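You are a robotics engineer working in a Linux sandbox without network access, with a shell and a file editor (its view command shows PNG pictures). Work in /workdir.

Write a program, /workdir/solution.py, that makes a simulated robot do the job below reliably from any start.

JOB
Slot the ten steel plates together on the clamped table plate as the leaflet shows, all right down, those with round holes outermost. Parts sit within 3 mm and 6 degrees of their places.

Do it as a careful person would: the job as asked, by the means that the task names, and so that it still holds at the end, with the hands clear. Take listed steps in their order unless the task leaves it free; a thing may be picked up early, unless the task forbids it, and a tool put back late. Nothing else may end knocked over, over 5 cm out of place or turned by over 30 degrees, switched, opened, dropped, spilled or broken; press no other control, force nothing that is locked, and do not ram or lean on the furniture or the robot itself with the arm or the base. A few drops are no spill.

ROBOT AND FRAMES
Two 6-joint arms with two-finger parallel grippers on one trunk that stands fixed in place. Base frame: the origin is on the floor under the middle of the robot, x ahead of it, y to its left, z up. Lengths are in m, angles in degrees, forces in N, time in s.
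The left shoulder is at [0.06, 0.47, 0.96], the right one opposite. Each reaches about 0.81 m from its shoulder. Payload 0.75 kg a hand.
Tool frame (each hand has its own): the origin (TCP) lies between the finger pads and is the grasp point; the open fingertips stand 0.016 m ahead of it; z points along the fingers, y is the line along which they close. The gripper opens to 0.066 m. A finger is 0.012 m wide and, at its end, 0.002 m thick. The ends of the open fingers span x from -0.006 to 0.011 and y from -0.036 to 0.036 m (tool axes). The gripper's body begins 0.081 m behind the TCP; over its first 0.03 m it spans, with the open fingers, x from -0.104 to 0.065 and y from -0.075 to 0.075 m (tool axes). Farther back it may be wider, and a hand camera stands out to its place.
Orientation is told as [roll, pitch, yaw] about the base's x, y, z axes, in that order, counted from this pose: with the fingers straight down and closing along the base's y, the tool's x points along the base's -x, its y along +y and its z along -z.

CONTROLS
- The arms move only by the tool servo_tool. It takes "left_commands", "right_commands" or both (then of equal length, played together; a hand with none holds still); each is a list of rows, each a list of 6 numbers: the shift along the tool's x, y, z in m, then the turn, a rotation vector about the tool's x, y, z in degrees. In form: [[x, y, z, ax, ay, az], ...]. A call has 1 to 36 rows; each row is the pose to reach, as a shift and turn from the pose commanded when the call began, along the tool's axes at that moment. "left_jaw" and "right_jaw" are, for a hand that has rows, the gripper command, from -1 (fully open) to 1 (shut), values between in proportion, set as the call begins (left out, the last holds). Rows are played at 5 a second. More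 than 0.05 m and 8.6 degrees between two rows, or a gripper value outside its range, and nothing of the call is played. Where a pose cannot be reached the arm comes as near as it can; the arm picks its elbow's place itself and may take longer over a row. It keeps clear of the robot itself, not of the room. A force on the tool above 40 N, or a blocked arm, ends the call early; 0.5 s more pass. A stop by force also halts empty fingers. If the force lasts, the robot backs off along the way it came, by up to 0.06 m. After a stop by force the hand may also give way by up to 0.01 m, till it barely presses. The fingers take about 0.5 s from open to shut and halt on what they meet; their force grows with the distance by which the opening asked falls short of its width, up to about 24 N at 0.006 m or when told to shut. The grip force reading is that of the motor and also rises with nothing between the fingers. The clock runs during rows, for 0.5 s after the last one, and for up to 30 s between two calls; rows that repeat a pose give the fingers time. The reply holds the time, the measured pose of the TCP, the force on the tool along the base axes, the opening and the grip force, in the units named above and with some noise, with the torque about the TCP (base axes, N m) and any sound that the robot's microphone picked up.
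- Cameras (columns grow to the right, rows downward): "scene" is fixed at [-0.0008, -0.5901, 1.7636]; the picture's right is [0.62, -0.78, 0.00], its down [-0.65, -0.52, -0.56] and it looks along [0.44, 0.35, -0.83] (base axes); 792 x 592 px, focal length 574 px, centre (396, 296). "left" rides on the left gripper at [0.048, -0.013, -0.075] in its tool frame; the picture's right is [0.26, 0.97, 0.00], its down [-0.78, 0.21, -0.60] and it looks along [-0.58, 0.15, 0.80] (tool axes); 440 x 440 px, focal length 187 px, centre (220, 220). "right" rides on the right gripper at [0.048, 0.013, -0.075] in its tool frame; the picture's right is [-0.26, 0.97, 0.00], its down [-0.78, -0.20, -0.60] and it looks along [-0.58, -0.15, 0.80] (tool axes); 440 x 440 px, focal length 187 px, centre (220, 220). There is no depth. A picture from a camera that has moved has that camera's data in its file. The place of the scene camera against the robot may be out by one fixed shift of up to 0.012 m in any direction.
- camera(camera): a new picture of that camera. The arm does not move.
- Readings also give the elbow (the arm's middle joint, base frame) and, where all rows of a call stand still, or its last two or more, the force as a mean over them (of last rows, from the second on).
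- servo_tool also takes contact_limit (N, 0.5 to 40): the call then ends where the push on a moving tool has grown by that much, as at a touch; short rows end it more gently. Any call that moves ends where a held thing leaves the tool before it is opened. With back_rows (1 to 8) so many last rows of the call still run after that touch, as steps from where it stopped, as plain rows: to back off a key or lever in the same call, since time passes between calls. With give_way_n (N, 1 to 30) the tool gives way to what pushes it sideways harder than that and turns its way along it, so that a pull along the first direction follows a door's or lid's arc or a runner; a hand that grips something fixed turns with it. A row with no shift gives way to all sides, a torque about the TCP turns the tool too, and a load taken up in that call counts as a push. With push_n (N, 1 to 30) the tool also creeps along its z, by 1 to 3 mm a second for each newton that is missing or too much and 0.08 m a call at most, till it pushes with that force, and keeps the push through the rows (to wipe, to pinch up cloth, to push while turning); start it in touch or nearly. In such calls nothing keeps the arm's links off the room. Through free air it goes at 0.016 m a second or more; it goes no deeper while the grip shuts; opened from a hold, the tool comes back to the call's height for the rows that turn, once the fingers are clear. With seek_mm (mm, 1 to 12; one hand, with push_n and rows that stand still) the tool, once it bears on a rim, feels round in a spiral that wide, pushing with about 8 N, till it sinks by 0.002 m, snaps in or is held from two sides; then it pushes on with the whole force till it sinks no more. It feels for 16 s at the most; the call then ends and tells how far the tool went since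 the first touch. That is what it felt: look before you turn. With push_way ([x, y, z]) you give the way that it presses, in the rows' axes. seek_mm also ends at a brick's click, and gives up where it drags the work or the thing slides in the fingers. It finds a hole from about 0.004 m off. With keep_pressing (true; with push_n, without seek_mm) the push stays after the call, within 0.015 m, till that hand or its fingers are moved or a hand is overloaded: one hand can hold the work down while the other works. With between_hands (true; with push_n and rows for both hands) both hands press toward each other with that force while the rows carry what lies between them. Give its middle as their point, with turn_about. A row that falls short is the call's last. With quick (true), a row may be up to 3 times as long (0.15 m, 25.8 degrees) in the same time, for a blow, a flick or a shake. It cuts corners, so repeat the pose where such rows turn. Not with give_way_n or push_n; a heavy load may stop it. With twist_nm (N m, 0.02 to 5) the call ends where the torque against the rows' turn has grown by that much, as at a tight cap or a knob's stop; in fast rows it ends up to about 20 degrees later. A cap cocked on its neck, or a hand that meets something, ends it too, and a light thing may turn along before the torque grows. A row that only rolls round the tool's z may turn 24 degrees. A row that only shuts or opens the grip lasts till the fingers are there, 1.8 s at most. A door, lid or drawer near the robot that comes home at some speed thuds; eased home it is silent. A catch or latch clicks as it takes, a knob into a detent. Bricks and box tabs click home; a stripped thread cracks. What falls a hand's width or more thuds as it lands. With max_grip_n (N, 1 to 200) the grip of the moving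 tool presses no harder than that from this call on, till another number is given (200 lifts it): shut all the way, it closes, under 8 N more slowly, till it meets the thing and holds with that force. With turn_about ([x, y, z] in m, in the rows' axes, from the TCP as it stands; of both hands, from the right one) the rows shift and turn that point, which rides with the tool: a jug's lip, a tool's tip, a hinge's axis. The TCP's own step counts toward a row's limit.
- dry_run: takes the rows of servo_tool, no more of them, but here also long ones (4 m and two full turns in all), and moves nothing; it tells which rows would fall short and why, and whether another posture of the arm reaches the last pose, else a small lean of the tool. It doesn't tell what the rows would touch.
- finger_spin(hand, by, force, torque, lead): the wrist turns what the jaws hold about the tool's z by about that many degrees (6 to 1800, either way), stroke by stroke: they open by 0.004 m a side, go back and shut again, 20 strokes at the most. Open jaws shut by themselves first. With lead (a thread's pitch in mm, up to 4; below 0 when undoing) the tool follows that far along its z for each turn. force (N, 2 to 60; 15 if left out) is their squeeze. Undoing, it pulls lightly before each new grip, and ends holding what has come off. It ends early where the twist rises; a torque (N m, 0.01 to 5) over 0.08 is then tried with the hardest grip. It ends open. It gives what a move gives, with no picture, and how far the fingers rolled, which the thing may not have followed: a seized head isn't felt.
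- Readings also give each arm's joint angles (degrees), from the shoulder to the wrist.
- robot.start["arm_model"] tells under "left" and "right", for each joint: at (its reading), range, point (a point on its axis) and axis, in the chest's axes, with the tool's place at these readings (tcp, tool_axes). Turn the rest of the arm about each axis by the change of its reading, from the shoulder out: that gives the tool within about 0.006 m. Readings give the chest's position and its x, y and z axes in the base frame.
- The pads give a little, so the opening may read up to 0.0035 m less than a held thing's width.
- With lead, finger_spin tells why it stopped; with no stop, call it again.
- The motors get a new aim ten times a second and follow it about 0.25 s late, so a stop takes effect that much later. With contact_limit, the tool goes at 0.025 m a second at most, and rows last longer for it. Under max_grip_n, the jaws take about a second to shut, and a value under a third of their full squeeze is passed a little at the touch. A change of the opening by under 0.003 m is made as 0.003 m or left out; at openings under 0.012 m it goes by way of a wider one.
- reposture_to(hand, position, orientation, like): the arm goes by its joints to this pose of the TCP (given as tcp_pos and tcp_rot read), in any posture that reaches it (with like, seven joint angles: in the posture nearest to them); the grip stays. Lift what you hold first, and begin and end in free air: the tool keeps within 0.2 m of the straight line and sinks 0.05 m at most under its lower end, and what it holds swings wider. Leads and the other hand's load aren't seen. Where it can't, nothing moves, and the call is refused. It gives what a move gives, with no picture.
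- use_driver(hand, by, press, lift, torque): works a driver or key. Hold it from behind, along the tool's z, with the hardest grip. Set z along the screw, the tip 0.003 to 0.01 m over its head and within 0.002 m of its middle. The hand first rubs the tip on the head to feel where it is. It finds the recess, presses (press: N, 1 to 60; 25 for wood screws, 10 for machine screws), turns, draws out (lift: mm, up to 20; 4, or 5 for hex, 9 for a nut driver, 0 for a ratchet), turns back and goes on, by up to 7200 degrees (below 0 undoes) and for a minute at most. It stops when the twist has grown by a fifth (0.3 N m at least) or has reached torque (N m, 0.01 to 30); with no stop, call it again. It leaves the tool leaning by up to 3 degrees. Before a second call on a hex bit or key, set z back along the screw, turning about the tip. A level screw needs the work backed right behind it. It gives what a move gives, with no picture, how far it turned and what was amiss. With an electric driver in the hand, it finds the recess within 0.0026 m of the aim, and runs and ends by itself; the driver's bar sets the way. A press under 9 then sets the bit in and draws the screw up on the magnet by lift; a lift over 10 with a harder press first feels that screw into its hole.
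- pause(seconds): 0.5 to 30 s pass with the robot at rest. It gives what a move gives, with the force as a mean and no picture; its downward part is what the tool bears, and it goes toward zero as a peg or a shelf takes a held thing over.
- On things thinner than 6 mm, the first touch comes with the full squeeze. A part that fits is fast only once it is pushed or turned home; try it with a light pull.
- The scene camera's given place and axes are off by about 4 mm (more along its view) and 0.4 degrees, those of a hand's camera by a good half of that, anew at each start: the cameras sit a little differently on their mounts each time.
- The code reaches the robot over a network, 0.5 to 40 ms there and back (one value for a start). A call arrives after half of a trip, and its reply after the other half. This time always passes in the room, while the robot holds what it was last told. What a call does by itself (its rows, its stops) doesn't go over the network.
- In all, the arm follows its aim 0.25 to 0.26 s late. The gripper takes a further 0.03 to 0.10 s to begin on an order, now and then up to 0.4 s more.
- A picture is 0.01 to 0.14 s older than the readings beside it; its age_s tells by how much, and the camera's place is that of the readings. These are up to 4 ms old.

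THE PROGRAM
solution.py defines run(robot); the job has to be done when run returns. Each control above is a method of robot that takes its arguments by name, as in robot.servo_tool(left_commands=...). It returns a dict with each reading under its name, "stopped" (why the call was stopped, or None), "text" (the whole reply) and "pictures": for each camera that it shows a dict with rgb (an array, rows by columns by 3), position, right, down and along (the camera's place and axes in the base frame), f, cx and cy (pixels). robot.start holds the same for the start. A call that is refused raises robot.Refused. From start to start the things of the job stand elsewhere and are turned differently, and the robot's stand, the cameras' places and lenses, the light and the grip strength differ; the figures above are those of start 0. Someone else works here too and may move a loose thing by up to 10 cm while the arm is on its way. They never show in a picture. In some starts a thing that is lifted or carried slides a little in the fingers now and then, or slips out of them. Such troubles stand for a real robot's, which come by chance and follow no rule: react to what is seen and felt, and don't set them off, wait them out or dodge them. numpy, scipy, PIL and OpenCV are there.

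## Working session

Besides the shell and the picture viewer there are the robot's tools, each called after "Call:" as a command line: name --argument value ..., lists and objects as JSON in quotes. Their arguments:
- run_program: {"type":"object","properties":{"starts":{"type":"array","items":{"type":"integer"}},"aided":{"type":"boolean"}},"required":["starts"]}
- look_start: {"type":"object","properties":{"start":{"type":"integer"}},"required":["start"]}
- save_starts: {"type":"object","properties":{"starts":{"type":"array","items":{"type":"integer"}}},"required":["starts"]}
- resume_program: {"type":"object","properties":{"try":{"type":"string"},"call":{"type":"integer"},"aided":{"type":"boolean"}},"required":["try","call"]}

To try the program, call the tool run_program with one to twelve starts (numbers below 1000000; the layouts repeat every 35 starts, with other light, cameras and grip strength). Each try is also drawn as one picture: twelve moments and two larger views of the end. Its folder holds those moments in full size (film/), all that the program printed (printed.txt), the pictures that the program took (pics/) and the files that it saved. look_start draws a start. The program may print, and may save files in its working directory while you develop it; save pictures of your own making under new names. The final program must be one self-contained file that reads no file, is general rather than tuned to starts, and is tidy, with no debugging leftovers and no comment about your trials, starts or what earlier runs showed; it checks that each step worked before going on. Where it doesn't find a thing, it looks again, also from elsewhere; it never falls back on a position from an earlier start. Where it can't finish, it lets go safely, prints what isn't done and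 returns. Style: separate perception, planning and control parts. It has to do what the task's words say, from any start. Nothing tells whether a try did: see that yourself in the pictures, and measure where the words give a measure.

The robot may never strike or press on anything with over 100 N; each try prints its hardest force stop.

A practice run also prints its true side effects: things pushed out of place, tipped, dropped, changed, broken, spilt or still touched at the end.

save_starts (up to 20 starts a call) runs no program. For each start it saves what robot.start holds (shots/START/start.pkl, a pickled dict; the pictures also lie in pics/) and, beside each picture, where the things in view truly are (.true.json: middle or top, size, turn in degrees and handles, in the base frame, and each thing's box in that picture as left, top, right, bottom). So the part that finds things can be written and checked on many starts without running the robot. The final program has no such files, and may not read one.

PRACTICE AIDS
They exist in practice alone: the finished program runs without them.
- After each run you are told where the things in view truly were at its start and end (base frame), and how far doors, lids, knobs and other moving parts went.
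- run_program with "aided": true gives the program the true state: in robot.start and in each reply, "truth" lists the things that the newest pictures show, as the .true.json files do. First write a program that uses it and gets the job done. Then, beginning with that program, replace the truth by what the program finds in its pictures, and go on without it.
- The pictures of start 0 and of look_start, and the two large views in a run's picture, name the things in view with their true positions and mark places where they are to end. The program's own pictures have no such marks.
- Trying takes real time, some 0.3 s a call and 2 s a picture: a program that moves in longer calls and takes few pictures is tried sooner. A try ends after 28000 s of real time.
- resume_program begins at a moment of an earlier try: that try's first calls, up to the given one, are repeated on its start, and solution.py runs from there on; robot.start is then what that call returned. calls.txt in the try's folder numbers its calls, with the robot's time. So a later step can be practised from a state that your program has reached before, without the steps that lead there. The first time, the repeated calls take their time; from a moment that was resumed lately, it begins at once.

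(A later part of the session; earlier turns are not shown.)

```bash
cd /workdir && cat src/d_sight.py src/e_plan.py
```

```text
# ======================================================================================
# Perception: finding the parts, and keeping track of them and of the hands
# ======================================================================================
SEEN = 0.36


class Plate(Frame):
    def __init__(self, local, length):
        super().__init__(local, shape=PLATE_SHAPES[length, False])
        self.length, self.holed = length, False
        self.seat, self.parked = None, False

    def set_holed(self, holed):
        self.holed, self.shape = holed, PLATE_SHAPES[self.length, holed]

    def attach(self, parent):
        world = self.world
        self.parent, self.local = parent, inverse(parent.world) @ world if parent else world

    def face(self, place):
        """Of the plate's two like frames, take the one that is turned least from this place."""
        if self.world[:3, 0] @ place[:3, 0] < 0:
            self.local = self.local @ turn('z', 180)

    @property
    def down(self):
        """Whether both ends of the plate are right down in its seat."""
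        corners = [(x, 0, 0) for x in (-self.length / 2, self.length / 2)]
        return (np.abs(apply(inverse(self.seat) @ self.world, corners) - corners) < (0.003, 0.003, 0.0025)).all()

    def overlaps(self, other):
        along, across, _ = np.abs(apply(inverse(other.world) @ self.world, [(0, 0, HEIGHT)])[0])
        return across < 0.015 and along < (self.length + other.length) / 2 - 0.01

    def matches(self, other):
        return self.length == other.length and np.linalg.norm(self.world[:2, 3] - other.world[:2, 3]) < 0.008


def support(view, parts, solids):
    """How well a view shows the parts' edges, from 0 to 1."""
    values = np.concatenate([Outline(view, part, solids).support() for part in parts])
    return values.sum() / (len(values) + 5)


def sweep(view, image, centre, span, cell, step, response):
    """Draw an image onto a level plane, turned step by step, and list the peaks of a response: (value, pose)."""
    camera, size = view.frame.world, int(span / cell)
    lens = np.array([[view.focal, 0, view.centre[0]], [0, view.focal, view.centre[1]], [0, 0, 1]])
    rays = np.dstack([*np.meshgrid(*map(np.arange, view.size)), np.ones_like(image)]) @ (camera[:3, :3] @ np.linalg.inv(lens)).T
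    usable = (view.hidden == 0) & (rays[..., 2] < -0.35 * np.linalg.norm(rays, axis=2))
    layers, peaks = np.dstack([image, usable]).astype(np.float32), []
    for yaw in np.arange(0, 180, step):
        plane = pose(centre) @ turn('z', yaw) @ shift(-span / 2, -span / 2)
        warp = lens @ (inverse(camera) @ plane)[:3, [0, 1, 3]] * (cell, cell, 1)
        level = cv2.warpPerspective(layers, warp, (size, size), flags=cv2.WARP_INVERSE_MAP | cv2.INTER_LINEAR)
        values = response(level[..., 0], level[..., 1] > 0.99)
        tops = np.argwhere((values == cv2.dilate(values, np.ones((9, 31)))) & (values > 0.1))
        tops = tops[np.argsort(-values[tuple(tops.T)])[:20]]
        peaks += [(values[row, column], plane @ shift(column * cell, row * cell)) for row, column in tops]
    return peaks


def best_distinct(peaks, alike, count):
    distinct = []
    for _, thing in sorted(peaks, key=lambda peak: -peak[0]):
        if len(distinct) < count and not any(alike(thing, other) for other in distinct):
            distinct.append(thing)
    return distinct


def box_mean(image, cell, width, height):
    return cv2.blur(image.astype(np.float32), (int(width / cell) | 1, int(height / cell) | 1))


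def table_candidates(view):
    """Places at which yellow spots lie like the table plate's clamps."""
    cell = 0.004

    def response(yellow, usable):
        spots = view.saturate(np.maximum(box_mean(yellow, cell, 0.02, 0.02) - box_mean(yellow, cell, 0.05, 0.05), 0) / 3)
        spots = cv2.dilate(spots * (box_mean(usable, cell, 0.05, 0.05) > 0.99), np.ones((3, 3)))
        clamps = np.sort([np.roll(spots, (-round(y / cell), -round(x / cell)), (0, 1)) for x, y in CLAMPS], axis=0)
        return clamps[:3].mean(0) - 2 * np.maximum(box_mean(yellow, cell, 0.14, 0.14), 0)

    yellow = view.image[..., :2].mean(2) - view.image[..., 2]
    peaks = [peak for level in np.arange(0.6, 0.95, 0.04) for peak in sweep(view, yellow, (0.55, 0, level), 1.1, cell, 3, response)]
    return best_distinct(peaks, lambda a, b: np.linalg.norm(difference(a, b) * (1, 1, 1, 0, 0, 0.1)) < 0.06, 6)


def plate_candidates(view, level):
    """Plates whose top edges would be the thin warm or bright lines in a view."""
    cell, found = 0.002, []
    ahead = view.frame.world[:3, 3] + 0.15 * view.frame.world[:3, 2]
    for length in (LONG, SHORT):
        def response(warmth, usable):
            ridge = np.maximum(warmth - np.maximum(np.roll(warmth, 3, 0), np.roll(warmth, -3, 0)), 0)
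            ridge = cv2.dilate(view.saturate(ridge / 4) * cv2.erode(usable.astype(np.uint8), np.ones((7, 1))), np.ones((2, 1)))
            end, reach = box_mean(ridge, cell, 0.024, cell), int((length / 2 + 0.018) / cell)
            return box_mean(ridge, cell, length, cell) - 0.4 * (np.roll(end, reach, 1) + np.roll(end, -reach, 1))

        peaks = sweep(view, 2 * view.image[..., 0] - view.image[..., 2], (*ahead[:2], level + HEIGHT), 0.8, cell, 1.5, response)
        found += best_distinct([(value, Plate(place @ shift(z=-HEIGHT), length)) for value, place in peaks if value > 0.3],
                               Plate.overlaps, 9)
    return found


class Sight:
    """What is known of the table plate, the plates and the hands, kept up to date from pictures."""

    def __init__(self, robot, arms):
        self.robot = robot
        self.hands = {arm: Frame(arm.reading) for arm in arms}
        self.cameras = {arm: Frame(inverse(arm.reading) @ camera_pose(robot.start['pictures'][arm.hand]), self.hands[arm])
                        for arm in arms}
        self.table, self.plates, self.views = None, [], []

    @property
    def parts(self):
        return [self.table] + self.plates

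    def update_hands(self):
        for arm, hand in self.hands.items():
            tool, covariance = arm.believed()
            hand.expect(tool, covariance + spread(1.5, 0.6))

    def hand_view(self, arm):
        view = View(self.robot.camera(camera=arm.hand)['pictures'][arm.hand], self.cameras[arm])
        for other, hand in self.hands.items():
            for piece in fingers(other.width) + ([] if other is arm else GRIPPER_BODY):
                view.hide(apply(hand.world, piece), 6 if other is arm else 4)
        return view

    def scene_view(self):
        picture = self.robot.camera(camera='scene')['pictures']['scene']
        return View(picture, Frame(camera_pose(picture)))

    def find_table(self, view, tilt=0.3):
        """Look for the table plate in a view whose camera may be tilted by so many degrees."""
        found = [(0, None)]
        for place in table_candidates(view):
            table = Frame(place, shape=TABLE_SHAPE)
            table.expect(place, spread(np.array([15, 15, 25]), np.array([tilt, tilt, 2.5])))
            Fit([view], [table], [table], [table]).search()
            found.append((support(view, [table], [table]), table))
        seen, table = max(found, key=lambda entry: entry[0])
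        if seen > 0.45:
            yaw = (np.arctan2(table.local[1, 0], table.local[0, 0]) / DEG + 90) % 180 - 90
            self.table = Frame(pose(table.local[:3, 3]) @ turn('z', yaw), shape=TABLE_SHAPE)
        return self.table

    def register(self, view, hand, parts):
        """Find a hand's true pose from the parts at rest in its picture."""
        expected, covariance, results = hand.expected, hand.covariance, []
        for wider in (1, 6):
            hand.expect(expected, covariance * wider)
            Fit([view], parts, [hand], self.parts).search()
            results.append((support(view, parts, self.parts), -wider, hand.local))
            if results[-1][0] > 0.48:
                break
        seen, _, found = max(results)
        hand.local = found if seen > 0.3 else expected
        return seen > 0.3

    def look(self, arms, plate=None, covariance=None, steady=False):
        """Place these hands' cameras against the parts at rest, and find one plate. Returns how well it shows."""
        self.update_hands()
        resting = [part for part in self.parts if steady or part is not plate]
        views = {arm: self.hand_view(arm) for arm in arms}
        arms = [arm for arm in arms if self.register(views[arm], self.hands[arm], resting)]
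        self.views, free = [views[arm] for arm in arms], [self.hands[arm] for arm in arms]
        if not arms:
            return 0
        if plate:
            plate.expect(plate.local, covariance)
            Fit(self.views, [plate], [plate], self.parts).search()
        fit = Fit(self.views, self.parts, free + [plate] * bool(plate), self.parts)
        fit.refine((2, 1.5, 1.5))
        for k, arm in enumerate(arms):
            arm.error.add(arm.reading, arm.load, free[k].local, fit.covariance[6 * k:6 * k + 6, 6 * k:6 * k + 6])
        return min(support(view, [plate] if plate else resting, self.parts) for view in self.views)

    def measure_leans(self, plates):
        """Find in the last pictures how far these seated long plates lean."""
        for plate in plates:
            def score(lean):
                plate.local = plate.seat @ turn('x', -lean)
                return sum((Outline(view, plate, self.parts).support() - 0.25).sum() for view in self.views) - 0.3 * abs(lean)
            score(max(np.arange(-12, 12.1, 1.5), key=score))


class Survey:
    """Finds the plates that stand loose, from several pictures of the hands' cameras."""
    COUNTS = {LONG: len(LONG_SEATS), SHORT: len(SHORT_SEATS)}

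    def __init__(self, sight):
        self.sight, self.known = sight, list(sight.plates)
        self.views, self.guesses, self.found = [], [], []

    def add_view(self, arm):
        sight = self.sight
        if not sight.look([arm]):
            return
        view, hand = sight.views[0], Frame(sight.hands[arm].local)
        hand.expected, hand.covariance = sight.hands[arm].expected, sight.hands[arm].covariance
        view.frame = Frame(sight.cameras[arm].local, hand)
        self.views.append(view)
        level = np.median([plate.world[2, 3] for plate in self.found] or sight.table.world[2, 3] - TAB_DEPTH)
        for plate in plate_candidates(view, level):
            if not any(map(plate.overlaps, self.known)) and not any(map(plate.matches, self.found)):
                plate.expect(plate.local, spread(np.array([7, 3, 3]), np.array([0.7, 0.3, 1.0])))
                Fit([view], [plate], [plate], self.solids(plate)).search()
                self.guesses.append(plate)
        for _ in range(2):
            self.choose()
            Fit(self.views, sight.parts, [view.frame.parent for view in self.views] + self.found, sight.parts).refine()

    def solids(self, plate):
        return [plate] + [other for other in self.sight.plates if not plate.overlaps(other)]

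    def choose(self):
        """Keep as many guesses as there are plates: those that all pictures together bear out best."""
        ranked = []
        for plate in self.guesses:
            upright = pose(plate.local[:3, 3]) @ turn('z', np.arctan2(plate.local[1, 0], plate.local[0, 0]) / DEG)
            plate.expect(upright, spread(5, np.array([0.7, 0.2, 1.0])))
            Fit(self.views, [plate], [plate], self.solids(plate)).refine((3, 2, 1.5))
            seen = np.concatenate([Outline(view, plate, self.solids(plate)).support() for view in self.views])
            ranked.append(((seen - 0.25).sum(), plate))
        self.guesses = [plate for evidence, plate in ranked if evidence > 0]
        chosen = self.known + best_distinct([entry for entry in ranked if entry[0] > 10], Plate.overlaps, len(ranked))
        self.sight.plates = [plate for length, count in self.COUNTS.items()
                             for plate in [plate for plate in chosen if plate.length == length][:count]]
        self.found = [plate for plate in self.sight.plates if plate not in self.known]

    def holes(self, plate):
        """How well the pictures show round holes in a plate."""
        plate.set_holed(True)
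        seen = []
        for view in self.views:
            eye = apply(inverse(plate.world), view.frame.world[:3, 3])
            if abs(eye[1]) > 0.3 * np.linalg.norm(eye):
                outline = Outline(view, plate, self.sight.parts, 1.5)
                seen += list(outline.support()[plate.shape.loop[outline.index] > 0])
        return sum(seen) / (len(seen) + 10)

    def complete(self):
        """Whether all plates are found in two pictures each, and the holed ones clearly told from the rest."""
        sight, clear = self.sight, True
        for length, count in self.COUNTS.items():
            plates = [plate for plate in sight.plates if plate.length == length]
            holes = [self.holes(plate) if plate in self.found else float(plate.holed) for plate in plates]
            plain, holed = sorted([0] * 3 + holes)[-3:-1]
            for plate, seen in zip(plates, holes):
                plate.set_holed(seen >= holed)
            clear &= len(plates) == count and holed > 1.4 * plain + 0.03
        return clear and all(sum(support(view, [plate], sight.parts) > SEEN for view in self.views) >= 2 for plate in self.found)


# ======================================================================================
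# Planning: grips, tilts and places. A hand leans along the plate, toward its shoulder
# ======================================================================================
UP = np.array([0.0, 0.0, 1.0])
GRIP_DEPTH, FORK = 0.004, 0.013


def skin(corners, step):
    """Points all over the surface of a convex solid."""
    points = []
    for a, b, c in corners[ConvexHull(corners).simplices]:
        count = int(max(np.linalg.norm(b - a), np.linalg.norm(c - a)) / step) + 1
        points += [a + (b - a) * i / count + (c - a) * j / count for i in range(count + 1) for j in range(count + 1 - i)]
    points = np.array(points)
    return points[np.unique(np.round(points / step), axis=0, return_index=True)[1]]


FINGER_SKIN = skin(FINGER, 0.003)
BODY_SKIN = np.vstack([skin(piece, 0.008) for piece in GRIPPER_BODY])


def gripper_skin(tool, width):
    return apply(tool, np.vstack([(FINGER_SKIN + (0, width / 2, 0)) * (1, side, 1) for side in (-1, 1)] + [BODY_SKIN]))


def clearance(points, plates):
    """How far the points stay from the plates."""
    gaps = [np.abs(apply(inverse(plate.world), points) - (0, 0, HEIGHT / 2)) - (plate.length / 2, THICK / 2, HEIGHT / 2)
            for plate in plates]
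    return min([np.linalg.norm(np.maximum(gap, 0), axis=1).min() for gap in gaps] + [1.0])


def leaning(lean):
    """The tool leaning in a plate's plane, its camera on the upper side."""
    return turn('y', lean) @ turn('z', 180 * (lean < 0)) @ FINGERS_DOWN


def grip_pose(offset, lean, depth=GRIP_DEPTH):
    """The tool on a plate's top edge."""
    return shift(offset, 0, HEIGHT - depth) @ leaning(lean)


def way_to(arm, place):
    """Toward which end of a plate the arm's shoulder lies: 1 or -1."""
    return np.sign(apply(inverse(place), arm.kinematics.shoulder)[0])


def least_tilt(arm, tool_at, start=0, bend=BENT):
    """The least tilt at which the arm reaches tool_at(tilt)."""
    for tilt in np.arange(start, 45, 0.5):
        if arm.reaches(tool_at(tilt), bend):
            return tilt
    raise Trouble('a place is out of the %s arm\'s reach' % arm.hand)


def braced_tilt(arm, tool_at):
    """The tilt at which the arm reaches tool_at(tilt) with its shoulder as it stands."""
    shoulder, low, high = arm.angles[1], -20.0, 40.0
    for _ in range(16):
        tilt = (low + high) / 2
        low, high = (tilt, high) if arm.bends(tool_at(tilt))[0] > shoulder else (low, tilt)
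    return high


def tilting(arm, place, pivot=0.0):
    """A function that gives a plate's place tilted toward the arm's shoulder, about a line at the pivot's height."""
    side = np.sign(apply(inverse(place), arm.kinematics.shoulder)[1])
    return lambda tilt: place @ shift(z=pivot) @ turn('x', -side * tilt) @ shift(z=-pivot)


def in_reach(arm, place, grip, start=0, bend=BENT, pivot=0.0):
    """The place of a plate held by this grip, tilted as far as the reach calls for."""
    tilted = tilting(arm, place, pivot)
    return tilted(least_tilt(arm, lambda tilt: tilted(tilt) @ grip, start, bend))


def choose_lean(arm, place, offset, leans):
    """The first of these leans at which the arm takes a plate and lifts it without wringing its wrist."""
    for lean in np.sign(offset) * np.array(leans):
        grip = grip_pose(offset, lean)
        tools = [in_reach(arm, shift(z=height) @ place, grip) @ grip for height in (0, 0.09)]
        if all(arm.at_ease(tool) and abs(arm.kinematics.posture(tool)[3]) < 73 * DEG for tool in tools):
            return lean
    raise Trouble('the %s hand has no good grip on a plate' % arm.hand)


def seats_in_order(table):
    """The places with the length of their plate and whether it is holed, in the leaflet's order."""
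    long = [table @ shift(x) @ turn('z', 90) for x in LONG_SEATS]
    short = [table @ shift(0, y) for y in SHORT_SEATS]
    return ([(long[k], LONG, k in (0, 3)) for k in (2, 1, 3, 0)]
            + [(short[k], SHORT, k in (0, 5)) for k in (1, 4, 3, 2, 0, 5)])


def tilt_of(place):
    return np.arcsin(-place[2, 1]) / DEG


def perched(seat, tilt, across, height):
    """A long plate tilted toward the seat's y, with the low edge of its tabs at this place over the slots."""
    return seat @ shift(0, across, height) @ turn('x', -tilt) @ shift(0, -THICK / 2, TAB_DEPTH)


TAB_EDGES = np.array([(x, THICK / 2, -TAB_DEPTH) for x in (-TAB_AT, TAB_AT)])


def tab_edges(place, seat):
    """Where the low edges of a long plate's two tabs lie in the seat's frame."""
    return apply(inverse(seat) @ place, TAB_EDGES)


def footing(place, seat):
    """The line on the table plate on which a tilted long plate rests."""
    edges = tab_edges(place, seat)
    run = edges[1] - edges[0]
    return seat @ shift(*edges.mean(0)[:2]) @ turn('z', np.arctan2(run[1], run[0]) / DEG)


def fork_tip(place, offset, lean, across, depth):
    """The place for the tip of the finger on a plate's y side, that far from the plate's middle and below its top."""
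    return place @ shift(offset - 0.016 * np.sin(lean * DEG), across, HEIGHT - depth)


def fork_pose(tip, lean, tilt):
    return tip @ turn('x', -tilt) @ shift(0, -FORK / 2) @ leaning(lean) @ shift(z=-0.016)


def watching(target, heading, pitch, distance):
    """A tool pose from which the hand's camera sees a point past the open fingers."""
    return pose(target) @ turn('z', heading) @ turn('y', -pitch) @ FINGERS_DOWN @ shift(-0.015, 0, -distance)


def watch_pose(arm, seat, tool, plate):
    """A near pose for this arm to see a plate's face from, all the way from the other hand's tool pose to its seat."""
    target = apply(seat, (-0.02 * np.sign(inverse(plate.local)[0, 3]), 0, HEIGHT / 2))
    normal = seat[:3, 1] * np.sign(seat[:3, 1] @ (target - arm.kinematics.shoulder))
    face = np.arctan2(normal[1], normal[0]) / DEG
    aside = np.sign(np.cross(normal, target - arm.kinematics.shoulder)[2])
    busy = np.vstack([gripper_skin(tool, 0.03)[::3], apply(tool @ plate.local, plate.shape.points[::20])])
    busy = cKDTree(np.vstack([busy, busy - UP * 0.04, busy - UP * 0.08]))
    for distance in np.arange(0.13, 0.35, 0.02):
        for swerve, pitch in ((25, 40), (35, 35), (10, 45), (35, 45), (45, 45)):
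            tool = watching(target, face + aside * swerve, pitch, distance)
            if arm.at_ease(tool) and busy.query(gripper_skin(tool, OPEN)[::3], distance_upper_bound=0.1)[0].min() > 0.04:
                return tool
    raise Trouble('no place for the %s hand to watch from' % arm.hand)


def rest_pose(arm):
    """In front of the arm's shoulder, out of the other hand's way."""
    return pose(arm.kinematics.shoulder + (0.34, -0.17 * arm.side, 0.04)) @ turn('z', -30 * arm.side) @ FINGERS_DOWN


def aside_pose(arm):
    """Out of the scene camera's way."""
    return pose(arm.kinematics.shoulder + (0.23, 0.24 * arm.side, 0.11)) @ turn('z', 45 * arm.side) @ FINGERS_DOWN


# Where to look for plates: ahead of the table plate and to the arm's side of it, heading inward, pitch
FIRST_LOOKS = [(0, 0.09, 0, 20), (0, 0.24, 0, 38), (0, 0.33, 55, 35), (0, 0.27, -40, 32)]
FURTHER_LOOKS = [[(0, 0.28, 25, 25), (0, 0.36, 75, 40), (-0.03, 0.3, -55, 30)],
                 [(-0.12, 0.1, 0, 15), (-0.1, 0.3, 0, 15), (0, 0.46, 0, 25), (0.06, 0.3, 10, 35)]]


def survey_poses(arm, table, looks):
    tools = [watching(table[:3, 3] + (ahead, arm.side * aside, 0.03), -arm.side * heading, pitch, 0.19)
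             for ahead, aside, heading, pitch in looks]
    return [tool for tool in tools if arm.at_ease(tool)]
```

```bash
cd /workdir && cat src/f_job.py
```

```text
# ======================================================================================
# Control: a hand at work on a plate, with the other hand's camera looking on
# ======================================================================================
class Hand:
    CARRY, GAP = 0.085, 0.020
    PERCH, PROPPED = 14, 9

    def __init__(self, arm, sight):
        self.arm, self.sight = arm, sight
        self.helper = None
        self.plate, self.origin = None, None
        self.pads = np.eye(4)
        self.watching = False

    # ---- seeing -----------------------------------------------------------------------
    @property
    def place(self):
        return self.arm.tool @ self.plate.local

    @property
    def grip(self):
        return inverse(self.plate.local)

    @property
    def holding(self):
        return bool(self.plate) and 0.002 < self.arm.width < 0.006

    def watch(self, seat):
        self.arm.swing(watch_pose(self.arm, seat, self.helper.arm.tool, self.helper.plate))
        self.watching = True

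    def rest(self):
        if np.linalg.norm(difference(self.arm.tool, rest_pose(self.arm))[:3]) > 0.04:
            self.arm.swing(rest_pose(self.arm))
        if self.arm.width < OPEN - 0.005:
            self.arm.set_jaw(OPEN)
        self.watching = False

    @property
    def eyes(self):
        return [self.arm] + [self.helper.arm] * self.helper.watching

    def see_held(self):
        """Measure how the plate lies in the fingers; it may have slid."""
        plate = self.plate
        pad = apply(self.grip, (0, 0, 0.005))
        for mm, degrees in (((2, 1.5, 2), (1.5, 1.5, 0.7)), ((8, 1.5, 6), (1.5, 10, 0.7))):
            before = plate.local
            if self.sight.look(self.eyes, plate, about(pad, spread(np.array(mm), np.array(degrees)))) > SEEN:
                return
            plate.local = before
        raise Trouble('the plate is not seen in the %s hand' % self.arm.hand)

    def see_standing(self, plate, mm=(1.5, 1.5, 3), degrees=(4, 1.5, 1)):
        return self.sight.look(self.eyes, plate, spread(np.array(mm), np.array(degrees)))

    # ---- moving a held plate ----------------------------------------------------------
    def loads(self, support=0.0):
        """The plate's weight, less what it rests on bears."""
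        return [((support - self.plate.shape.weight) * UP, apply(self.plate.local, (0, 0, HEIGHT / 2)))]

    def bring(self, *places, support=0.0, touching=False, **options):
        self.arm.move(*[place @ self.grip for place in places], loads=self.loads(support),
                      free=not (support or touching), **options)

    def braced(self, place_at):
        """The place_at(tilt) that the arm reaches with its shoulder at rest."""
        return place_at(braced_tilt(self.arm, lambda tilt: place_at(tilt) @ self.grip))

    def steer(self, place_at, speed=0.02, **options):
        """Move a long plate with the shoulder at rest, since it cannot lift it this far out. The tilt gives way."""
        self.bring(self.braced(place_at), speed=speed, braced=True, **options)

    def offsets(self, place):
        """How far the plate's lower corners are from where they would be in this place: along, across, up."""
        corners = [(x, 0, 0) for x in (-0.075, 0.075)]
        return apply(inverse(place) @ self.place, corners) - corners

    def carry(self, place, tilt=0, bend=BENT):
        """Lift the plate out and carry it over the others to above this place."""
        arm, start = self.arm, self.place
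        rubbing = self.plate.length == SHORT and not arm.can_raise(self.loads(-3))
        strong = self.plate.length == SHORT or arm.can_raise(self.loads())
        top = self.sight.table.world[2, 3] + self.CARRY if strong else start[2, 3] + HEIGHT + TAB_DEPTH + 0.014

        def raised(spot, height):
            return shift(z=height - spot[2, 3]) @ spot

        way = [raised(start, min(start[2, 3] + 0.032, top)), raised(start, top)]
        if strong and not rubbing:
            self.bring(in_reach(arm, way[0], self.grip), speed=0.04, touching=True)
            self.bring(in_reach(arm, way[1], self.grip), speed=0.1)
        else:
            for spot in way:
                self.steer(tilting(arm, spot, rubbing * HEIGHT / 2), 0.04, touching=True)
        if strong:
            self.bring(in_reach(arm, raised(place, top), self.grip, tilt, bend), speed=0.12)
        else:
            for spot in (between(start, place, 0.5), place):
                self.steer(tilting(arm, raised(spot, top)), 0.12, touching=True)

    def show(self, seat):
        if not self.helper.watching:
            self.helper.watch(seat)
        self.see_held()
        self.pads = shift(0, apply(self.plate.local, apply(self.grip, (0, 0, 0.005)) * (1, 0, 1))[1], 0)

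    # ---- taking and letting go --------------------------------------------------------
    def reach_for(self, plate, grip):
        """Bring the open fingers down astride a plate's top edge."""
        arm, grip = self.arm, grip @ inverse(self.pads)
        bend, pivot = (WELL_BENT, HEIGHT / 2) if plate.parked else (BENT, 0)

        def above(height):
            return in_reach(arm, shift(z=height) @ plate.world, grip, 0, bend, pivot) @ grip

        if np.linalg.norm(difference(arm.tool, above(0.09))[3:]) > 45 * DEG:
            arm.swing(above(0.11))
        arm.move(above(0.09), above(0.04), speed=0.15, jaw=self.GAP)
        for height in (0.02, 0.0):
            if self.sight.look([arm], plate, spread(1.0, 0.5), steady=True) < SEEN:
                raise Trouble('the plate is not where it was')
            arm.move(above(height), speed=0.04)
        self.trim_height(above(0))

    def trim_height(self, tool):
        for _ in range(5):
            if abs(self.arm.tool[2, 3] - tool[2, 3]) > 0.003:
                self.arm.nudge(tool)

    def close_on(self, plate):
        self.arm.set_jaw(0)
        if not 0.002 < self.arm.width < 0.006:
            self.arm.set_jaw(self.GAP)
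            raise Trouble('the %s hand did not get hold of the plate' % self.arm.hand)
        self.sight.update_hands()
        plate.attach(self.sight.hands[self.arm])
        pad = apply(inverse(plate.local), (0, 0, 0.005)) * (1, 0, 1)
        swing = Rotation.align_vectors([(0, np.sign(plate.local[1, 1]), 0)], [plate.local[:3, 1]])[0].as_matrix()
        plate.local = pose(apply(self.pads, (0, 0, 0.005)), swing @ plate.local[:3, :3]) @ pose(-pad)
        self.plate = plate

    def take(self, plate, grip):
        self.reach_for(plate, grip)
        self.origin = plate.world
        self.close_on(plate)

    def let_go(self):
        self.sight.update_hands()
        self.plate.attach(None)
        self.plate = None
        self.arm.set_jaw(FORK)
        self.arm.loads = []

    def rise(self, place, height, **options):
        """Raise the empty hand, tilting it about a plate's place if the reach calls for it."""
        grip = inverse(place) @ self.arm.tool
        self.arm.move(in_reach(self.arm, shift(z=height) @ place, grip, 0, STRETCHED) @ grip, **options)

    def withdraw(self, plate):
        self.rise(plate.world, 0.04, speed=0.04, jaw=self.GAP - 0.003)

    def leave(self, place):
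        self.helper.rest()
        self.rise(place, 0.05)

    def retreat(self):
        """Draw the empty hand up out of whatever it is in, and back."""
        tool = self.arm.tool
        height = self.sight.table.world[2, 3] + 0.14 - tool[2, 3] if self.sight.table else 0
        if height > 0:
            heading = np.arctan2(tool[1, 1], tool[0, 1]) / DEG + 90
            self.rise(pose(tool[:3, 3]) @ turn('z', heading), height, speed=0.04)
        self.rest()

    def put_back(self):
        """Stand the plate where it was taken from, or, failing that, on whatever is under it."""
        plate = self.plate
        try:
            self.helper.rest()
            self.carry(self.origin)
            self.see_held()
            self.align(in_reach(self.arm, shift(z=0.02) @ self.origin, self.grip), 0.0015)
            self.bring(in_reach(self.arm, self.origin, self.grip), speed=0.02, support=plate.shape.weight)
        except Trouble:
            down = shift(z=min(self.sight.table.world[2, 3] - self.place[2, 3], 0))
            with suppress(Trouble):
                self.arm.send([down @ self.arm.command], contact_limit=8)
        self.let_go()
        self.withdraw(plate)

    # ---- long plates ------------------------------------------------------------------
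    def set_down(self, spot, bend):
        """Stand a long plate on the low edges of its tabs, tilted toward the robot."""
        def hovering(tilt):
            return perched(spot, tilt, 0, 0.016)

        tilt = least_tilt(self.arm, lambda tilt: hovering(tilt) @ self.grip, self.PERCH, bend)
        if self.arm.bends(hovering(tilt) @ self.grip)[0] > self.arm.angles[1]:
            self.bring(hovering(tilt), speed=0.04)
        else:
            self.steer(hovering, 0.04)
        self.see_held()
        self.steer(lambda tilt: perched(spot, tilt, 0.0005, 0.006))
        self.creep(spot, 0.0005, 0.006)
        self.steer(lambda tilt: perched(spot, tilt, 0.0005, 0), support=self.plate.shape.weight)

    def tabs_in(self, seat):
        edges = tab_edges(self.place, seat)
        return edges[:, 2].max() < -0.0018 and np.abs(edges[:, 1]).max() < 0.004

    def creep(self, seat, across, height=None):
        """Edge the tabs' low edges to this far across their slots: at a height, or sliding on what bears them."""
        for _ in range(8):
            edges = tab_edges(self.place, seat)
            level = height or edges[:, 2].mean() - 0.0001
            miss = edges - TAB_EDGES * (1, 0, 0) - (0, across, level)
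            if (np.abs(miss) < (0.0006, 0.0006, 0.003)).all() or edges[:, 2].max() < -0.003:
                return
            self.arm.nudge(self.braced(lambda tilt: perched(seat, tilt, across, level)) @ self.grip)

    def drag_in(self, seat):
        """Draw the tabs across their slots until both have dropped in."""
        for attempt in range(8):
            edges = tab_edges(self.place, seat)
            if edges[:, 1].max() > 0.0027 or abs(edges[:, 0].mean()) > 0.0013 or attempt % 3 == 2:
                self.creep(seat, 0.0)
            self.creep(seat, 0.0026)
            across = np.clip(tab_edges(self.place, seat)[:, 1].mean(), 0.001, 0.003)
            self.steer(lambda tilt: perched(seat, tilt, across, -0.0035), support=self.plate.shape.weight + 1)
            self.see_held()
            if self.tabs_in(seat):
                return
        raise Trouble('the tabs of a long plate did not go into their slots')

    def fork(self, tips, lean, speed=0.015):
        """Move the open fingers astride a long plate, with the shoulder at rest."""
        arm, back = self.arm, inverse(self.pads)
        tools = [fork_pose(tip, lean, braced_tilt(arm, lambda tilt: fork_pose(tip, lean, tilt) @ back)) @ back
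                 for tip in tips]
        arm.move(*tools, speed=speed, free=False, braced=True)
        self.trim_height(tools[-1])

    def stand_up(self, plate, offset, lean):
        """Push a plate that leans in its slots upright with the open fingers, so that it sinks in."""
        across = 0.002 if tilt_of(plate.world) > 0 else 0.006
        for _ in range(5):
            self.fork([fork_tip(plate.seat, offset, lean, across, 0.015)], lean)
            plate.local = plate.seat
            self.see_standing(plate)
            if abs(tilt_of(plate.world)) < 3:
                break
            across -= 0.0005 * tilt_of(plate.world)

    def shift_grip(self, plate, seat, old, new, lean):
        """Let the plate lean lightly on one finger, which glides along it like a ski, and take it near its end."""
        arm = self.arm
        if self.plate:
            self.see_held()
            self.let_go()
        for offsets in ([old], np.linspace(old, new, 5)[1:3], np.linspace(old, new, 5)[3:]):
            plate.local = perched(footing(plate.world, seat), self.PROPPED, 0, 0)
            self.fork([fork_tip(plate.world, offset, lean, THICK / 2 + 0.001, 0.023) @ turn('z', 9 * np.sign(lean))
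                       for offset in offsets], lean, 0.02)
            if self.see_standing(plate, (3, 1.5, 1), (4, 0.5, 1)) < SEEN:
                raise Trouble('a long plate got away from the fingers')
        spot, grip = footing(plate.world, seat), grip_pose(new, lean, 0.006) @ inverse(self.pads)
        plate.local = perched(spot, braced_tilt(arm, lambda tilt: perched(spot, tilt, 0, 0) @ grip), 0, 0)
        tool = plate.world @ shift(0, -0.002) @ grip
        arm.move(tool, speed=0.015, free=False, braced=True)
        self.trim_height(tool)
        self.close_on(plate)
        self.see_held()

    def slide_home(self, seat):
        for along in tab_edges(self.place, seat)[:, 0].mean() * np.array([0.5, 0.07]):
            self.steer(lambda tilt: perched(seat @ shift(along), tilt, 0, 0), support=self.plate.shape.weight)
        self.see_held()

    # ---- short plates -----------------------------------------------------------------
    def align(self, place, tolerance):
        for _ in range(5):
            self.bring(place, speed=0.025)
            if (np.abs(self.offsets(place)) < tolerance).all():
                break

    def pass_level(self, place, level, tolerance):
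        """Lower the plate past a level at which edges meet, gently enough to leave the grip as it is."""
        for _ in range(5):
            above = shift(z=level + 0.013) @ place
            if self.place[2, 3] < above[2, 3] and not self.arm.can_raise(self.loads(-3)):
                self.steer(tilting(self.arm, above, HEIGHT / 2), 0.04, touching=True)
            else:
                self.bring(above, speed=0.04, touching=True)
            self.see_held()
            self.align(shift(z=level + 0.005) @ place, tolerance)
            self.bring(shift(z=level - 0.005) @ place, speed=0.015, support=0.5)
            self.see_held()
            if self.offsets(place)[:, 2].max() > level - 0.002:
                self.bring(shift(z=level - 0.007) @ place, speed=0.015, support=self.plate.shape.weight)
                self.see_held()
            if self.offsets(place)[:, 2].max() < level - 0.002:
                return
        raise Trouble('a short plate did not go down')

    def release_height(self, place):
        others = [plate for plate in self.sight.plates if plate is not self.plate]
        return next(height for height in np.arange(0, 0.05, 0.002)
                    if clearance(gripper_skin(shift(z=height) @ place @ self.grip, FORK), others) > 0.003)

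    def park(self, station):
        """Hang a short plate across the long ones, between their slots."""
        place = in_reach(self.arm, station, self.grip, 0, WELL_BENT, HEIGHT / 2)
        self.pass_level(place, HEIGHT / 2, (0.0008, 0.003, 0.003))
        self.bring(shift(z=self.release_height(place)) @ place, speed=0.02, support=self.plate.shape.weight / 2)
        plate, aside = self.plate, apply(inverse(station) @ self.place, (0, 0, HEIGHT / 2))[1]
        self.let_go()
        plate.local, plate.parked = station @ shift(0, aside, 0), True
        self.withdraw(plate)
        self.see_standing(plate, (1, 3, 2), (0.5, 1, 1.5))

    def slot_in(self, seat):
        """Lower a short plate into the long ones' slots, as far as the fingers have room."""
        for level in (HEIGHT, HEIGHT / 2):
            self.pass_level(seat, level, (0.0008, 0.0008, 0.003))
        self.bring(shift(z=self.release_height(seat)) @ seat, speed=0.02, support=self.plate.shape.weight / 2)

    def push_down(self, plate, offset, lean):
        """Take a short plate that sticks in its slots by the very edge and push it home."""
        self.take(plate, grip_pose(offset, lean, -0.004))
        self.bring(plate.seat, speed=0.02, support=plate.shape.weight + 8)
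        self.let_go()
```

```bash
cd /workdir && cat src/g_main.py dbg.py dbg_run.py
```

```text
# ======================================================================================
# The job, step by step
# ======================================================================================
class Job:
    SHORT_GRIP, SHORT_LEANS = 0.046, (42, 37, 32, 26)
    MID_GRIP, FAR_GRIP, END_GRIP, LONG_LEANS = 0.02, 0.03, 0.105, (32, 26, 38)
    MOST_TILT = 24

    def __init__(self, robot):
        arms = [Arm(robot, 'left'), Arm(robot, 'right')]
        self.sight = Sight(robot, arms)
        self.hands = left, right = [Hand(arm, self.sight) for arm in arms]
        left.helper, right.helper = right, left
        self.done = []

    def do(self):
        self.find_table()
        self.find_plates()
        for seat, length, holed in seats_in_order(self.sight.table.world):
            self.fill(seat, length, holed)
        self.check()

    # ---- finding things ---------------------------------------------------------------
    def find_table(self):
        sight = self.sight
        for hand in self.hands:
            hand.arm.swing(aside_pose(hand.arm))
        sight.find_table(sight.scene_view())
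        self.rest()
        sight.update_hands()
        if not (sight.table or sight.find_table(sight.scene_view())
                or any(sight.find_table(sight.hand_view(hand.arm), 3) for hand in self.hands)):
            raise Trouble('the table plate is not found')

    def find_plates(self):
        sight = self.sight
        sight.plates = [plate for plate in sight.plates if plate in self.done or plate.parked]
        survey = Survey(sight)
        for looks in [FIRST_LOOKS] + FURTHER_LOOKS:
            for hand in self.hands:
                for tool in survey_poses(hand.arm, sight.table.world, looks):
                    hand.arm.swing(tool)
                    survey.add_view(hand.arm)
                hand.rest()
            if survey.complete():
                return
        if len(sight.plates) < len(LONG_SEATS) + len(SHORT_SEATS):
            raise Trouble('only %d plates are found standing' % len(sight.plates))

    def nearest_hand(self, place):
        return min(self.hands, key=lambda hand: np.linalg.norm(hand.arm.kinematics.shoulder - place[:3, 3]))

    # ---- trying again -----------------------------------------------------------------
    def rest(self):
        for hand in self.hands:
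            hand.rest()

    @staticmethod
    def persist(hand, step, *arguments):
        """Do a step with a held plate, again if it fails with the plate still in the hand."""
        for tries_left in (2, 1, 0):
            try:
                return step(*arguments)
            except Trouble as trouble:
                if not (tries_left and hand.holding):
                    raise
                print('Once more, since', trouble)

    def clear_hands(self):
        """Let go of everything, where it can stand, and draw both hands back."""
        for hand in sorted(self.hands, key=lambda hand: not hand.watching):
            with suppress(Trouble):
                if hand.holding:
                    hand.put_back()
                elif hand.plate:
                    hand.let_go()
            with suppress(Trouble):
                hand.retreat()

    def fill(self, seat, length, holed):
        for tries_left in (2, 1, 0):
            loose = [plate for plate in self.sight.plates
                     if plate not in self.done and (plate.length, plate.holed) == (length, holed)]
            plate = max(loose, key=lambda plate: (plate.parked, np.linalg.norm(plate.world[:2, 3])))
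            plate.face(seat)
            try:
                return self.place_long(plate, seat) if length == LONG else self.place_short(plate, seat)
            except Trouble as trouble:
                if not tries_left:
                    raise
                print('Looking again, since', trouble)
                self.clear_hands()
                if plate in self.done:
                    return
                self.find_plates()

    # ---- long plates ------------------------------------------------------------------
    def place_long(self, plate, seat):
        """Stand the plate tilted on the table plate, draw its tabs into their slots and push it upright."""
        hand = self.nearest_hand(plate.world)
        way = way_to(hand.arm, seat)
        lean = choose_lean(hand.arm, plate.world, way * self.MID_GRIP, self.LONG_LEANS)
        far = not hand.arm.reaches(perched(seat, self.MOST_TILT, 0, 0.016) @ grip_pose(way * self.MID_GRIP, lean))
        offset = way * (self.FAR_GRIP if far else self.MID_GRIP)
        spot = seat @ shift(far * way * (TABLE_SIZE[1] / 2 - TAB_AT - TAB_WIDTH / 2 - 0.003))
        hand.take(plate, grip_pose(offset, lean))
        self.persist(hand, hand.carry, spot, hand.PERCH)
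        self.persist(hand, hand.show, seat)
        self.persist(hand, hand.set_down, spot, STRETCHED if far else BENT)
        if far:
            hand.shift_grip(plate, seat, offset, way * self.END_GRIP, lean)
            offset = way * self.END_GRIP
            self.persist(hand, hand.slide_home, seat)
        plate.seat = seat
        for tries_left in (2, 1, 0):
            self.persist(hand, hand.drag_in, seat)
            hand.let_go()
            hand.stand_up(plate, offset, lean)
            if plate.down:
                break
            if not tries_left:
                raise Trouble('a long plate does not sink into its slots')
            hand.close_on(plate)
            hand.see_held()
        self.done.append(plate)
        hand.withdraw(plate)
        self.straighten(hand, way * self.END_GRIP, lean)
        hand.leave(seat)

    def straighten(self, hand, offset, lean):
        """Set upright any long plate that leans in its slots, where it would bar the short ones."""
        for _ in range(5):
            self.sight.look(hand.eyes)
            self.sight.measure_leans(self.done)
            plate = max(self.done, key=lambda plate: abs(tilt_of(plate.world)))
            if abs(tilt_of(plate.world)) < 3.5:
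                return
            hand.reach_for(plate, grip_pose(offset, lean, -0.002))
            hand.arm.set_jaw(FORK)
            hand.stand_up(plate, offset, lean)
            hand.withdraw(plate)

    # ---- short plates -----------------------------------------------------------------
    def short_grip(self, hand, place):
        offset = way_to(hand.arm, place) * self.SHORT_GRIP
        return offset, choose_lean(hand.arm, place, offset, self.SHORT_LEANS)

    def place_short(self, plate, seat):
        """Slot the plate in. If its seat is on the other hand's side, it is left halfway for that hand."""
        hand, fetcher = self.nearest_hand(seat), self.nearest_hand(plate.world)
        if fetcher is not hand and not plate.parked:
            station = self.sight.table.world @ shift(z=HEIGHT / 2)
            hand.rest()
            fetcher.take(plate, grip_pose(*self.short_grip(fetcher, plate.world)))
            self.persist(fetcher, fetcher.carry, station, 0, WELL_BENT)
            self.persist(fetcher, fetcher.show, station)
            self.persist(fetcher, fetcher.park, station)
            fetcher.leave(station)
        hand.helper.rest()
        hand.take(plate, grip_pose(*self.short_grip(hand, plate.world)))
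        plate.parked = False
        self.persist(hand, hand.carry, seat)
        self.persist(hand, hand.show, seat)
        self.persist(hand, hand.slot_in, seat)
        hand.let_go()
        plate.seat = seat
        self.done.append(plate)
        self.settle(hand, plate)
        hand.leave(seat)

    def settle(self, hand, plate):
        """See that a short plate has dropped right down, and push it if it has not."""
        for tries_left in (2, 1, 0):
            plate.local = plate.seat
            hand.withdraw(plate)
            hand.see_standing(plate, (1, 1, 6), (0.7, 1, 0.5))
            if plate.down:
                plate.local = plate.seat
                return
            if tries_left:
                hand.push_down(plate, *self.short_grip(hand, plate.seat))

    # ---- the end ----------------------------------------------------------------------
    def check(self):
        """Look the finished grid over from both sides."""
        self.rest()

    def report(self):
        missing = len(LONG_SEATS) + len(SHORT_SEATS) - len(self.done)
        proud = sum(not plate.down for plate in self.done)
        if missing or proud:
            print('Not done: %d plates are not slotted in, and %d are not right down.' % (missing, proud))
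        else:
            print('All ten plates are slotted in and right down.')


def run(robot):
    job = Job(robot)
    try:
        job.do()
    except Trouble as trouble:
        print('Giving up, since', trouble)
        job.clear_hands()
    job.report()
def draw_fit(view, parts, solids, scale=2, lift=0.7):
    im=cv2.resize((255*(view.rgb/255.)**lift).astype(np.uint8),None,fx=scale,fy=scale,interpolation=cv2.INTER_CUBIC)
    cs,_=cv2.findContours(cv2.resize(view.hidden,None,fx=scale,fy=scale,interpolation=0),cv2.RETR_LIST,cv2.CHAIN_APPROX_SIMPLE)
    cv2.drawContours(im,cs,-1,(0,150,255),1)
    for p in parts:
        o=Outline(view,p,solids)
        if not len(o): continue
        px=o.drawn()[1]; s=o.support()
        for (u,v),w in zip((px+0.5)*scale,s):
            u=int(u);v=int(v); im[v:v+1+(scale>2),u:u+1+(scale>2)]=(0,255,0) if w>0.35 else (255,0,0)
    return im

import pickle,time
np.set_printoptions(suppress=True,linewidth=200,precision=2)
LOG=open('log.txt','w')
def say(*a):
    import builtins; builtins.print(*a,file=LOG,flush=True)
def print(*a):
    import builtins; say('PRINT',*a); builtins.print(*a)
def fmt(d): return np.round(d*np.r_[[1000]*3,[1/DEG]*3],1)
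def wdiff(a,b): return np.r_[b[:3,3]-a[:3,3],Rotation.from_matrix(b[:3,:3]@a[:3,:3].T).as_rotvec()]
COUNT=[0]; SEAT=[]; DATA=[]; REC=[]
_look=Sight.look
def look(s,arms,plate=None,covariance=None,**kw):
    t0=time.time(); r=_look(s,arms,plate,covariance,**kw); n=COUNT[0]; COUNT[0]+=1
    txt='#%d c%d '%(n,len(REC[0].calls))+('DROPPED VIEW ' if len(s.views)<len(arms) else '')
    for v in s.views:
        h=v.frame.parent; a=[a for a in arms if s.hands[a] is h][0]
        txt+=' %s surprise %s sup %.2f'%(a.hand[0],fmt(wdiff(h.expected,h.local)),support(v,[p for p in s.parts if p is not plate],s.parts))
        cv2.imwrite('f%03d_%s.jpg'%(n,a.hand),draw_fit(v,s.parts,s.parts)[...,::-1],[1,92])
    if plate and s.views:
        txt+='\n      plate moved %s sup %s'%(fmt(difference(plate.expected,plate.local)),np.array([support(v,[plate],s.parts) for v in s.views]))
        if SEAT: txt+=' off %s'%fmt(difference(SEAT[0],plate.world))+(' tabs %s'%(tab_edges(plate.world,SEAT[0])[:,1:]*1000).round(1).tolist() if plate.length==LONG else '')
    say(txt); return r
Sight.look=look
_move=Arm.move
def move(a,*T,**kw):
    _move(a,*T,**kw); say('   go',a.hand[0],fmt(wdiff(T[-1],a.tool)),'q',np.degrees(a.angles).round(0),'F',a.reply[a.hand+'_wrist_force'],'w',a.width)
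Arm.move=move
_track=Arm.track
def track(a,path,loads,braced=False,**kw):
    q0=a.angles; way=_track(a,path,loads,braced,**kw); q=a.angles
    DATA.append(dict(hand=a.hand,q0=q0,q=q,goal=path[-1],cmd=a.kinematics.solve(a.command,q)[0],way=way,loads=loads,path=path,braced=braced,bias=a.lag_bias.copy(),F=a.reply[a.hand+'_wrist_force']))
    return way
Arm.track=track
def traced(cls,name):
    f=getattr(cls,name)
    def g(*a,**k):
        if name in('place_long','place_short'): SEAT[:]=[a[2]]; say('=== plate',a[1].world[:3,3],'to',a[2][:3,3],'call',len(REC[0].calls))
        else: say('>',name,'c%d'%len(REC[0].calls))
        if name in('park','slot_in'): SEAT[:]=[a[1]]
        return f(*a,**k)
    setattr(cls,name,g)
for n in 'reach_for close_on carry let_go withdraw set_down drag_in shift_grip slide_home creep stand_up slot_in park pass_level align push_down put_back retreat'.split(): traced(Hand,n)
for n in 'place_long place_short straighten find_plates check'.split(): traced(Job,n)
_complete=Survey.complete
def complete(v):
    r=_complete(v); say('SURVEY',r,'table',fmt(difference(pose((0.58,0.005,0.754)),v.sight.table.world)))
    for p in v.found:
        h=p.holed; W=pose((0.58,0.005,0.754))@inverse(v.sight.table.world)@p.world
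        say('   ',p.length,h,(W[:3,3]*1000).round(1),'yaw %.1f holes %.2f'%(np.arctan2(W[1,0],W[0,0])/DEG,v.holes(p)),np.array([support(w,[p],v.sight.parts) for w in v.views])); p.set_holed(h)
    return r
Survey.complete=complete
_leans=Sight.measure_leans
def leans(s,plates): _leans(s,plates); say('   LEANS',np.array([tilt_of(p.world) for p in plates]))
Sight.measure_leans=leans
_nudge=Arm.nudge
def nudge(a,T):
    _nudge(a,T); say('     nudge',fmt(wdiff(T,a.tool)),'F',a.reply[a.hand+'_wrist_force'])
Arm.nudge=nudge
class Recorder:
    def __init__(s,robot): s.robot=robot; s.start=robot.start; s.Refused=robot.Refused; s.calls=[]
    def __getattr__(s,name):
        f=getattr(s.robot,name)
        def g(**kw):
            r=f(**kw); keep={k:v for k,v in r.items() if k not in('pictures','text','truth')}
            if name=='camera': keep['pictures']={k:dict(p,rgb=cv2.imencode('.png',np.ascontiguousarray(p['rgb']))[1]) for k,p in r['pictures'].items()}
            s.calls.append((name,kw,keep))
            if r.get('stopped'): say('   STOPPED call',len(s.calls),r['text'][:400])
            return r
        return g
_run=run
def run(robot):
    robot=Recorder(robot); REC.append(robot); t0=time.time()
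    try: _run(robot)
    except Exception as e:
        import traceback; say(traceback.format_exc()); print(repr(e))
    say('real time %.0f'%(time.time()-t0))
    pickle.dump((robot.start,robot.calls),open('replay.pkl','wb')); pickle.dump(DATA,open('data.pkl','wb'))
```

```bash
cd /workdir && ls runs | tail -12 && ls runs/022_start9 | head -20 && grep -n "===\|PRINT\|STOPPED\|SURVEY" runs/022_start9/log.txt
```

```text
021_start26
021_start28
021_start31
021_start67
021_start68
021_start8
022_start10
022_start11
022_start19
022_start25
022_start4
022_start9
calls.txt
data.pkl
f000_left.jpg
f001_left.jpg
f002_left.jpg
f003_left.jpg
f004_right.jpg
f005_right.jpg
f006_right.jpg
f007_right.jpg
f008_left.jpg
f009_left.jpg
f010_left.jpg
f010_right.jpg
f011_left.jpg
f011_right.jpg
f012_left.jpg
f012_right.jpg
f013_left.jpg
f013_right.jpg
10:SURVEY True table [-1.4  1.4 -1.8  0.   0.   0.2]
21:=== plate [0.66 0.31 0.75] to [0.6  0.01 0.75] call 23
70:=== plate [0.5  0.31 0.75] to [0.55 0.01 0.75] call 63
119:=== plate [0.6  0.31 0.75] to [0.65 0.01 0.75] call 102
200:=== plate [0.55 0.31 0.75] to [0.5  0.01 0.75] call 170
255:=== plate [ 0.58 -0.41  0.75] to [ 0.58 -0.07  0.75] call 215
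302:=== plate [ 0.58 -0.32  0.75] to [0.58 0.08 0.75] call 256
380:=== plate [ 0.58 -0.23  0.75] to [0.58 0.03 0.75] call 322
454:=== plate [ 0.58 -0.18  0.75] to [ 0.58 -0.02  0.75] call 387
507:=== plate [ 0.58 -0.37  0.75] to [ 0.58 -0.12  0.75] call 434
539:PRINT Once more, since the plate is not seen in the right hand
547:PRINT Once more, since the plate is not seen in the right hand
555:PRINT Looking again, since the plate is not seen in the right hand
582:SURVEY False table [-1.4  1.4 -1.8  0.   0.   0.2]
591:SURVEY False table [-1.4  1.4 -1.8  0.   0.   0.2]
602:SURVEY True table [-1.4  1.4 -1.8  0.   0.   0.2]
605:=== plate [ 0.72 -0.17  0.74] to [ 0.58 -0.12  0.75] call 532
610:PRINT Looking again, since the plate is not where it was
623:SURVEY False table [-1.4  1.4 -1.8  0.   0.   0.2]
632:SURVEY False table [-1.4  1.4 -1.8  0.   0.   0.2]
643:SURVEY True table [-1.4  1.4 -1.8  0.   0.   0.2]
646:=== plate [ 0.72 -0.17  0.74] to [ 0.58 -0.12  0.75] call 588
651:PRINT Giving up, since the plate is not where it was
655:PRINT Not done: 2 plates are not slotted in, and 0 are not right down.
```

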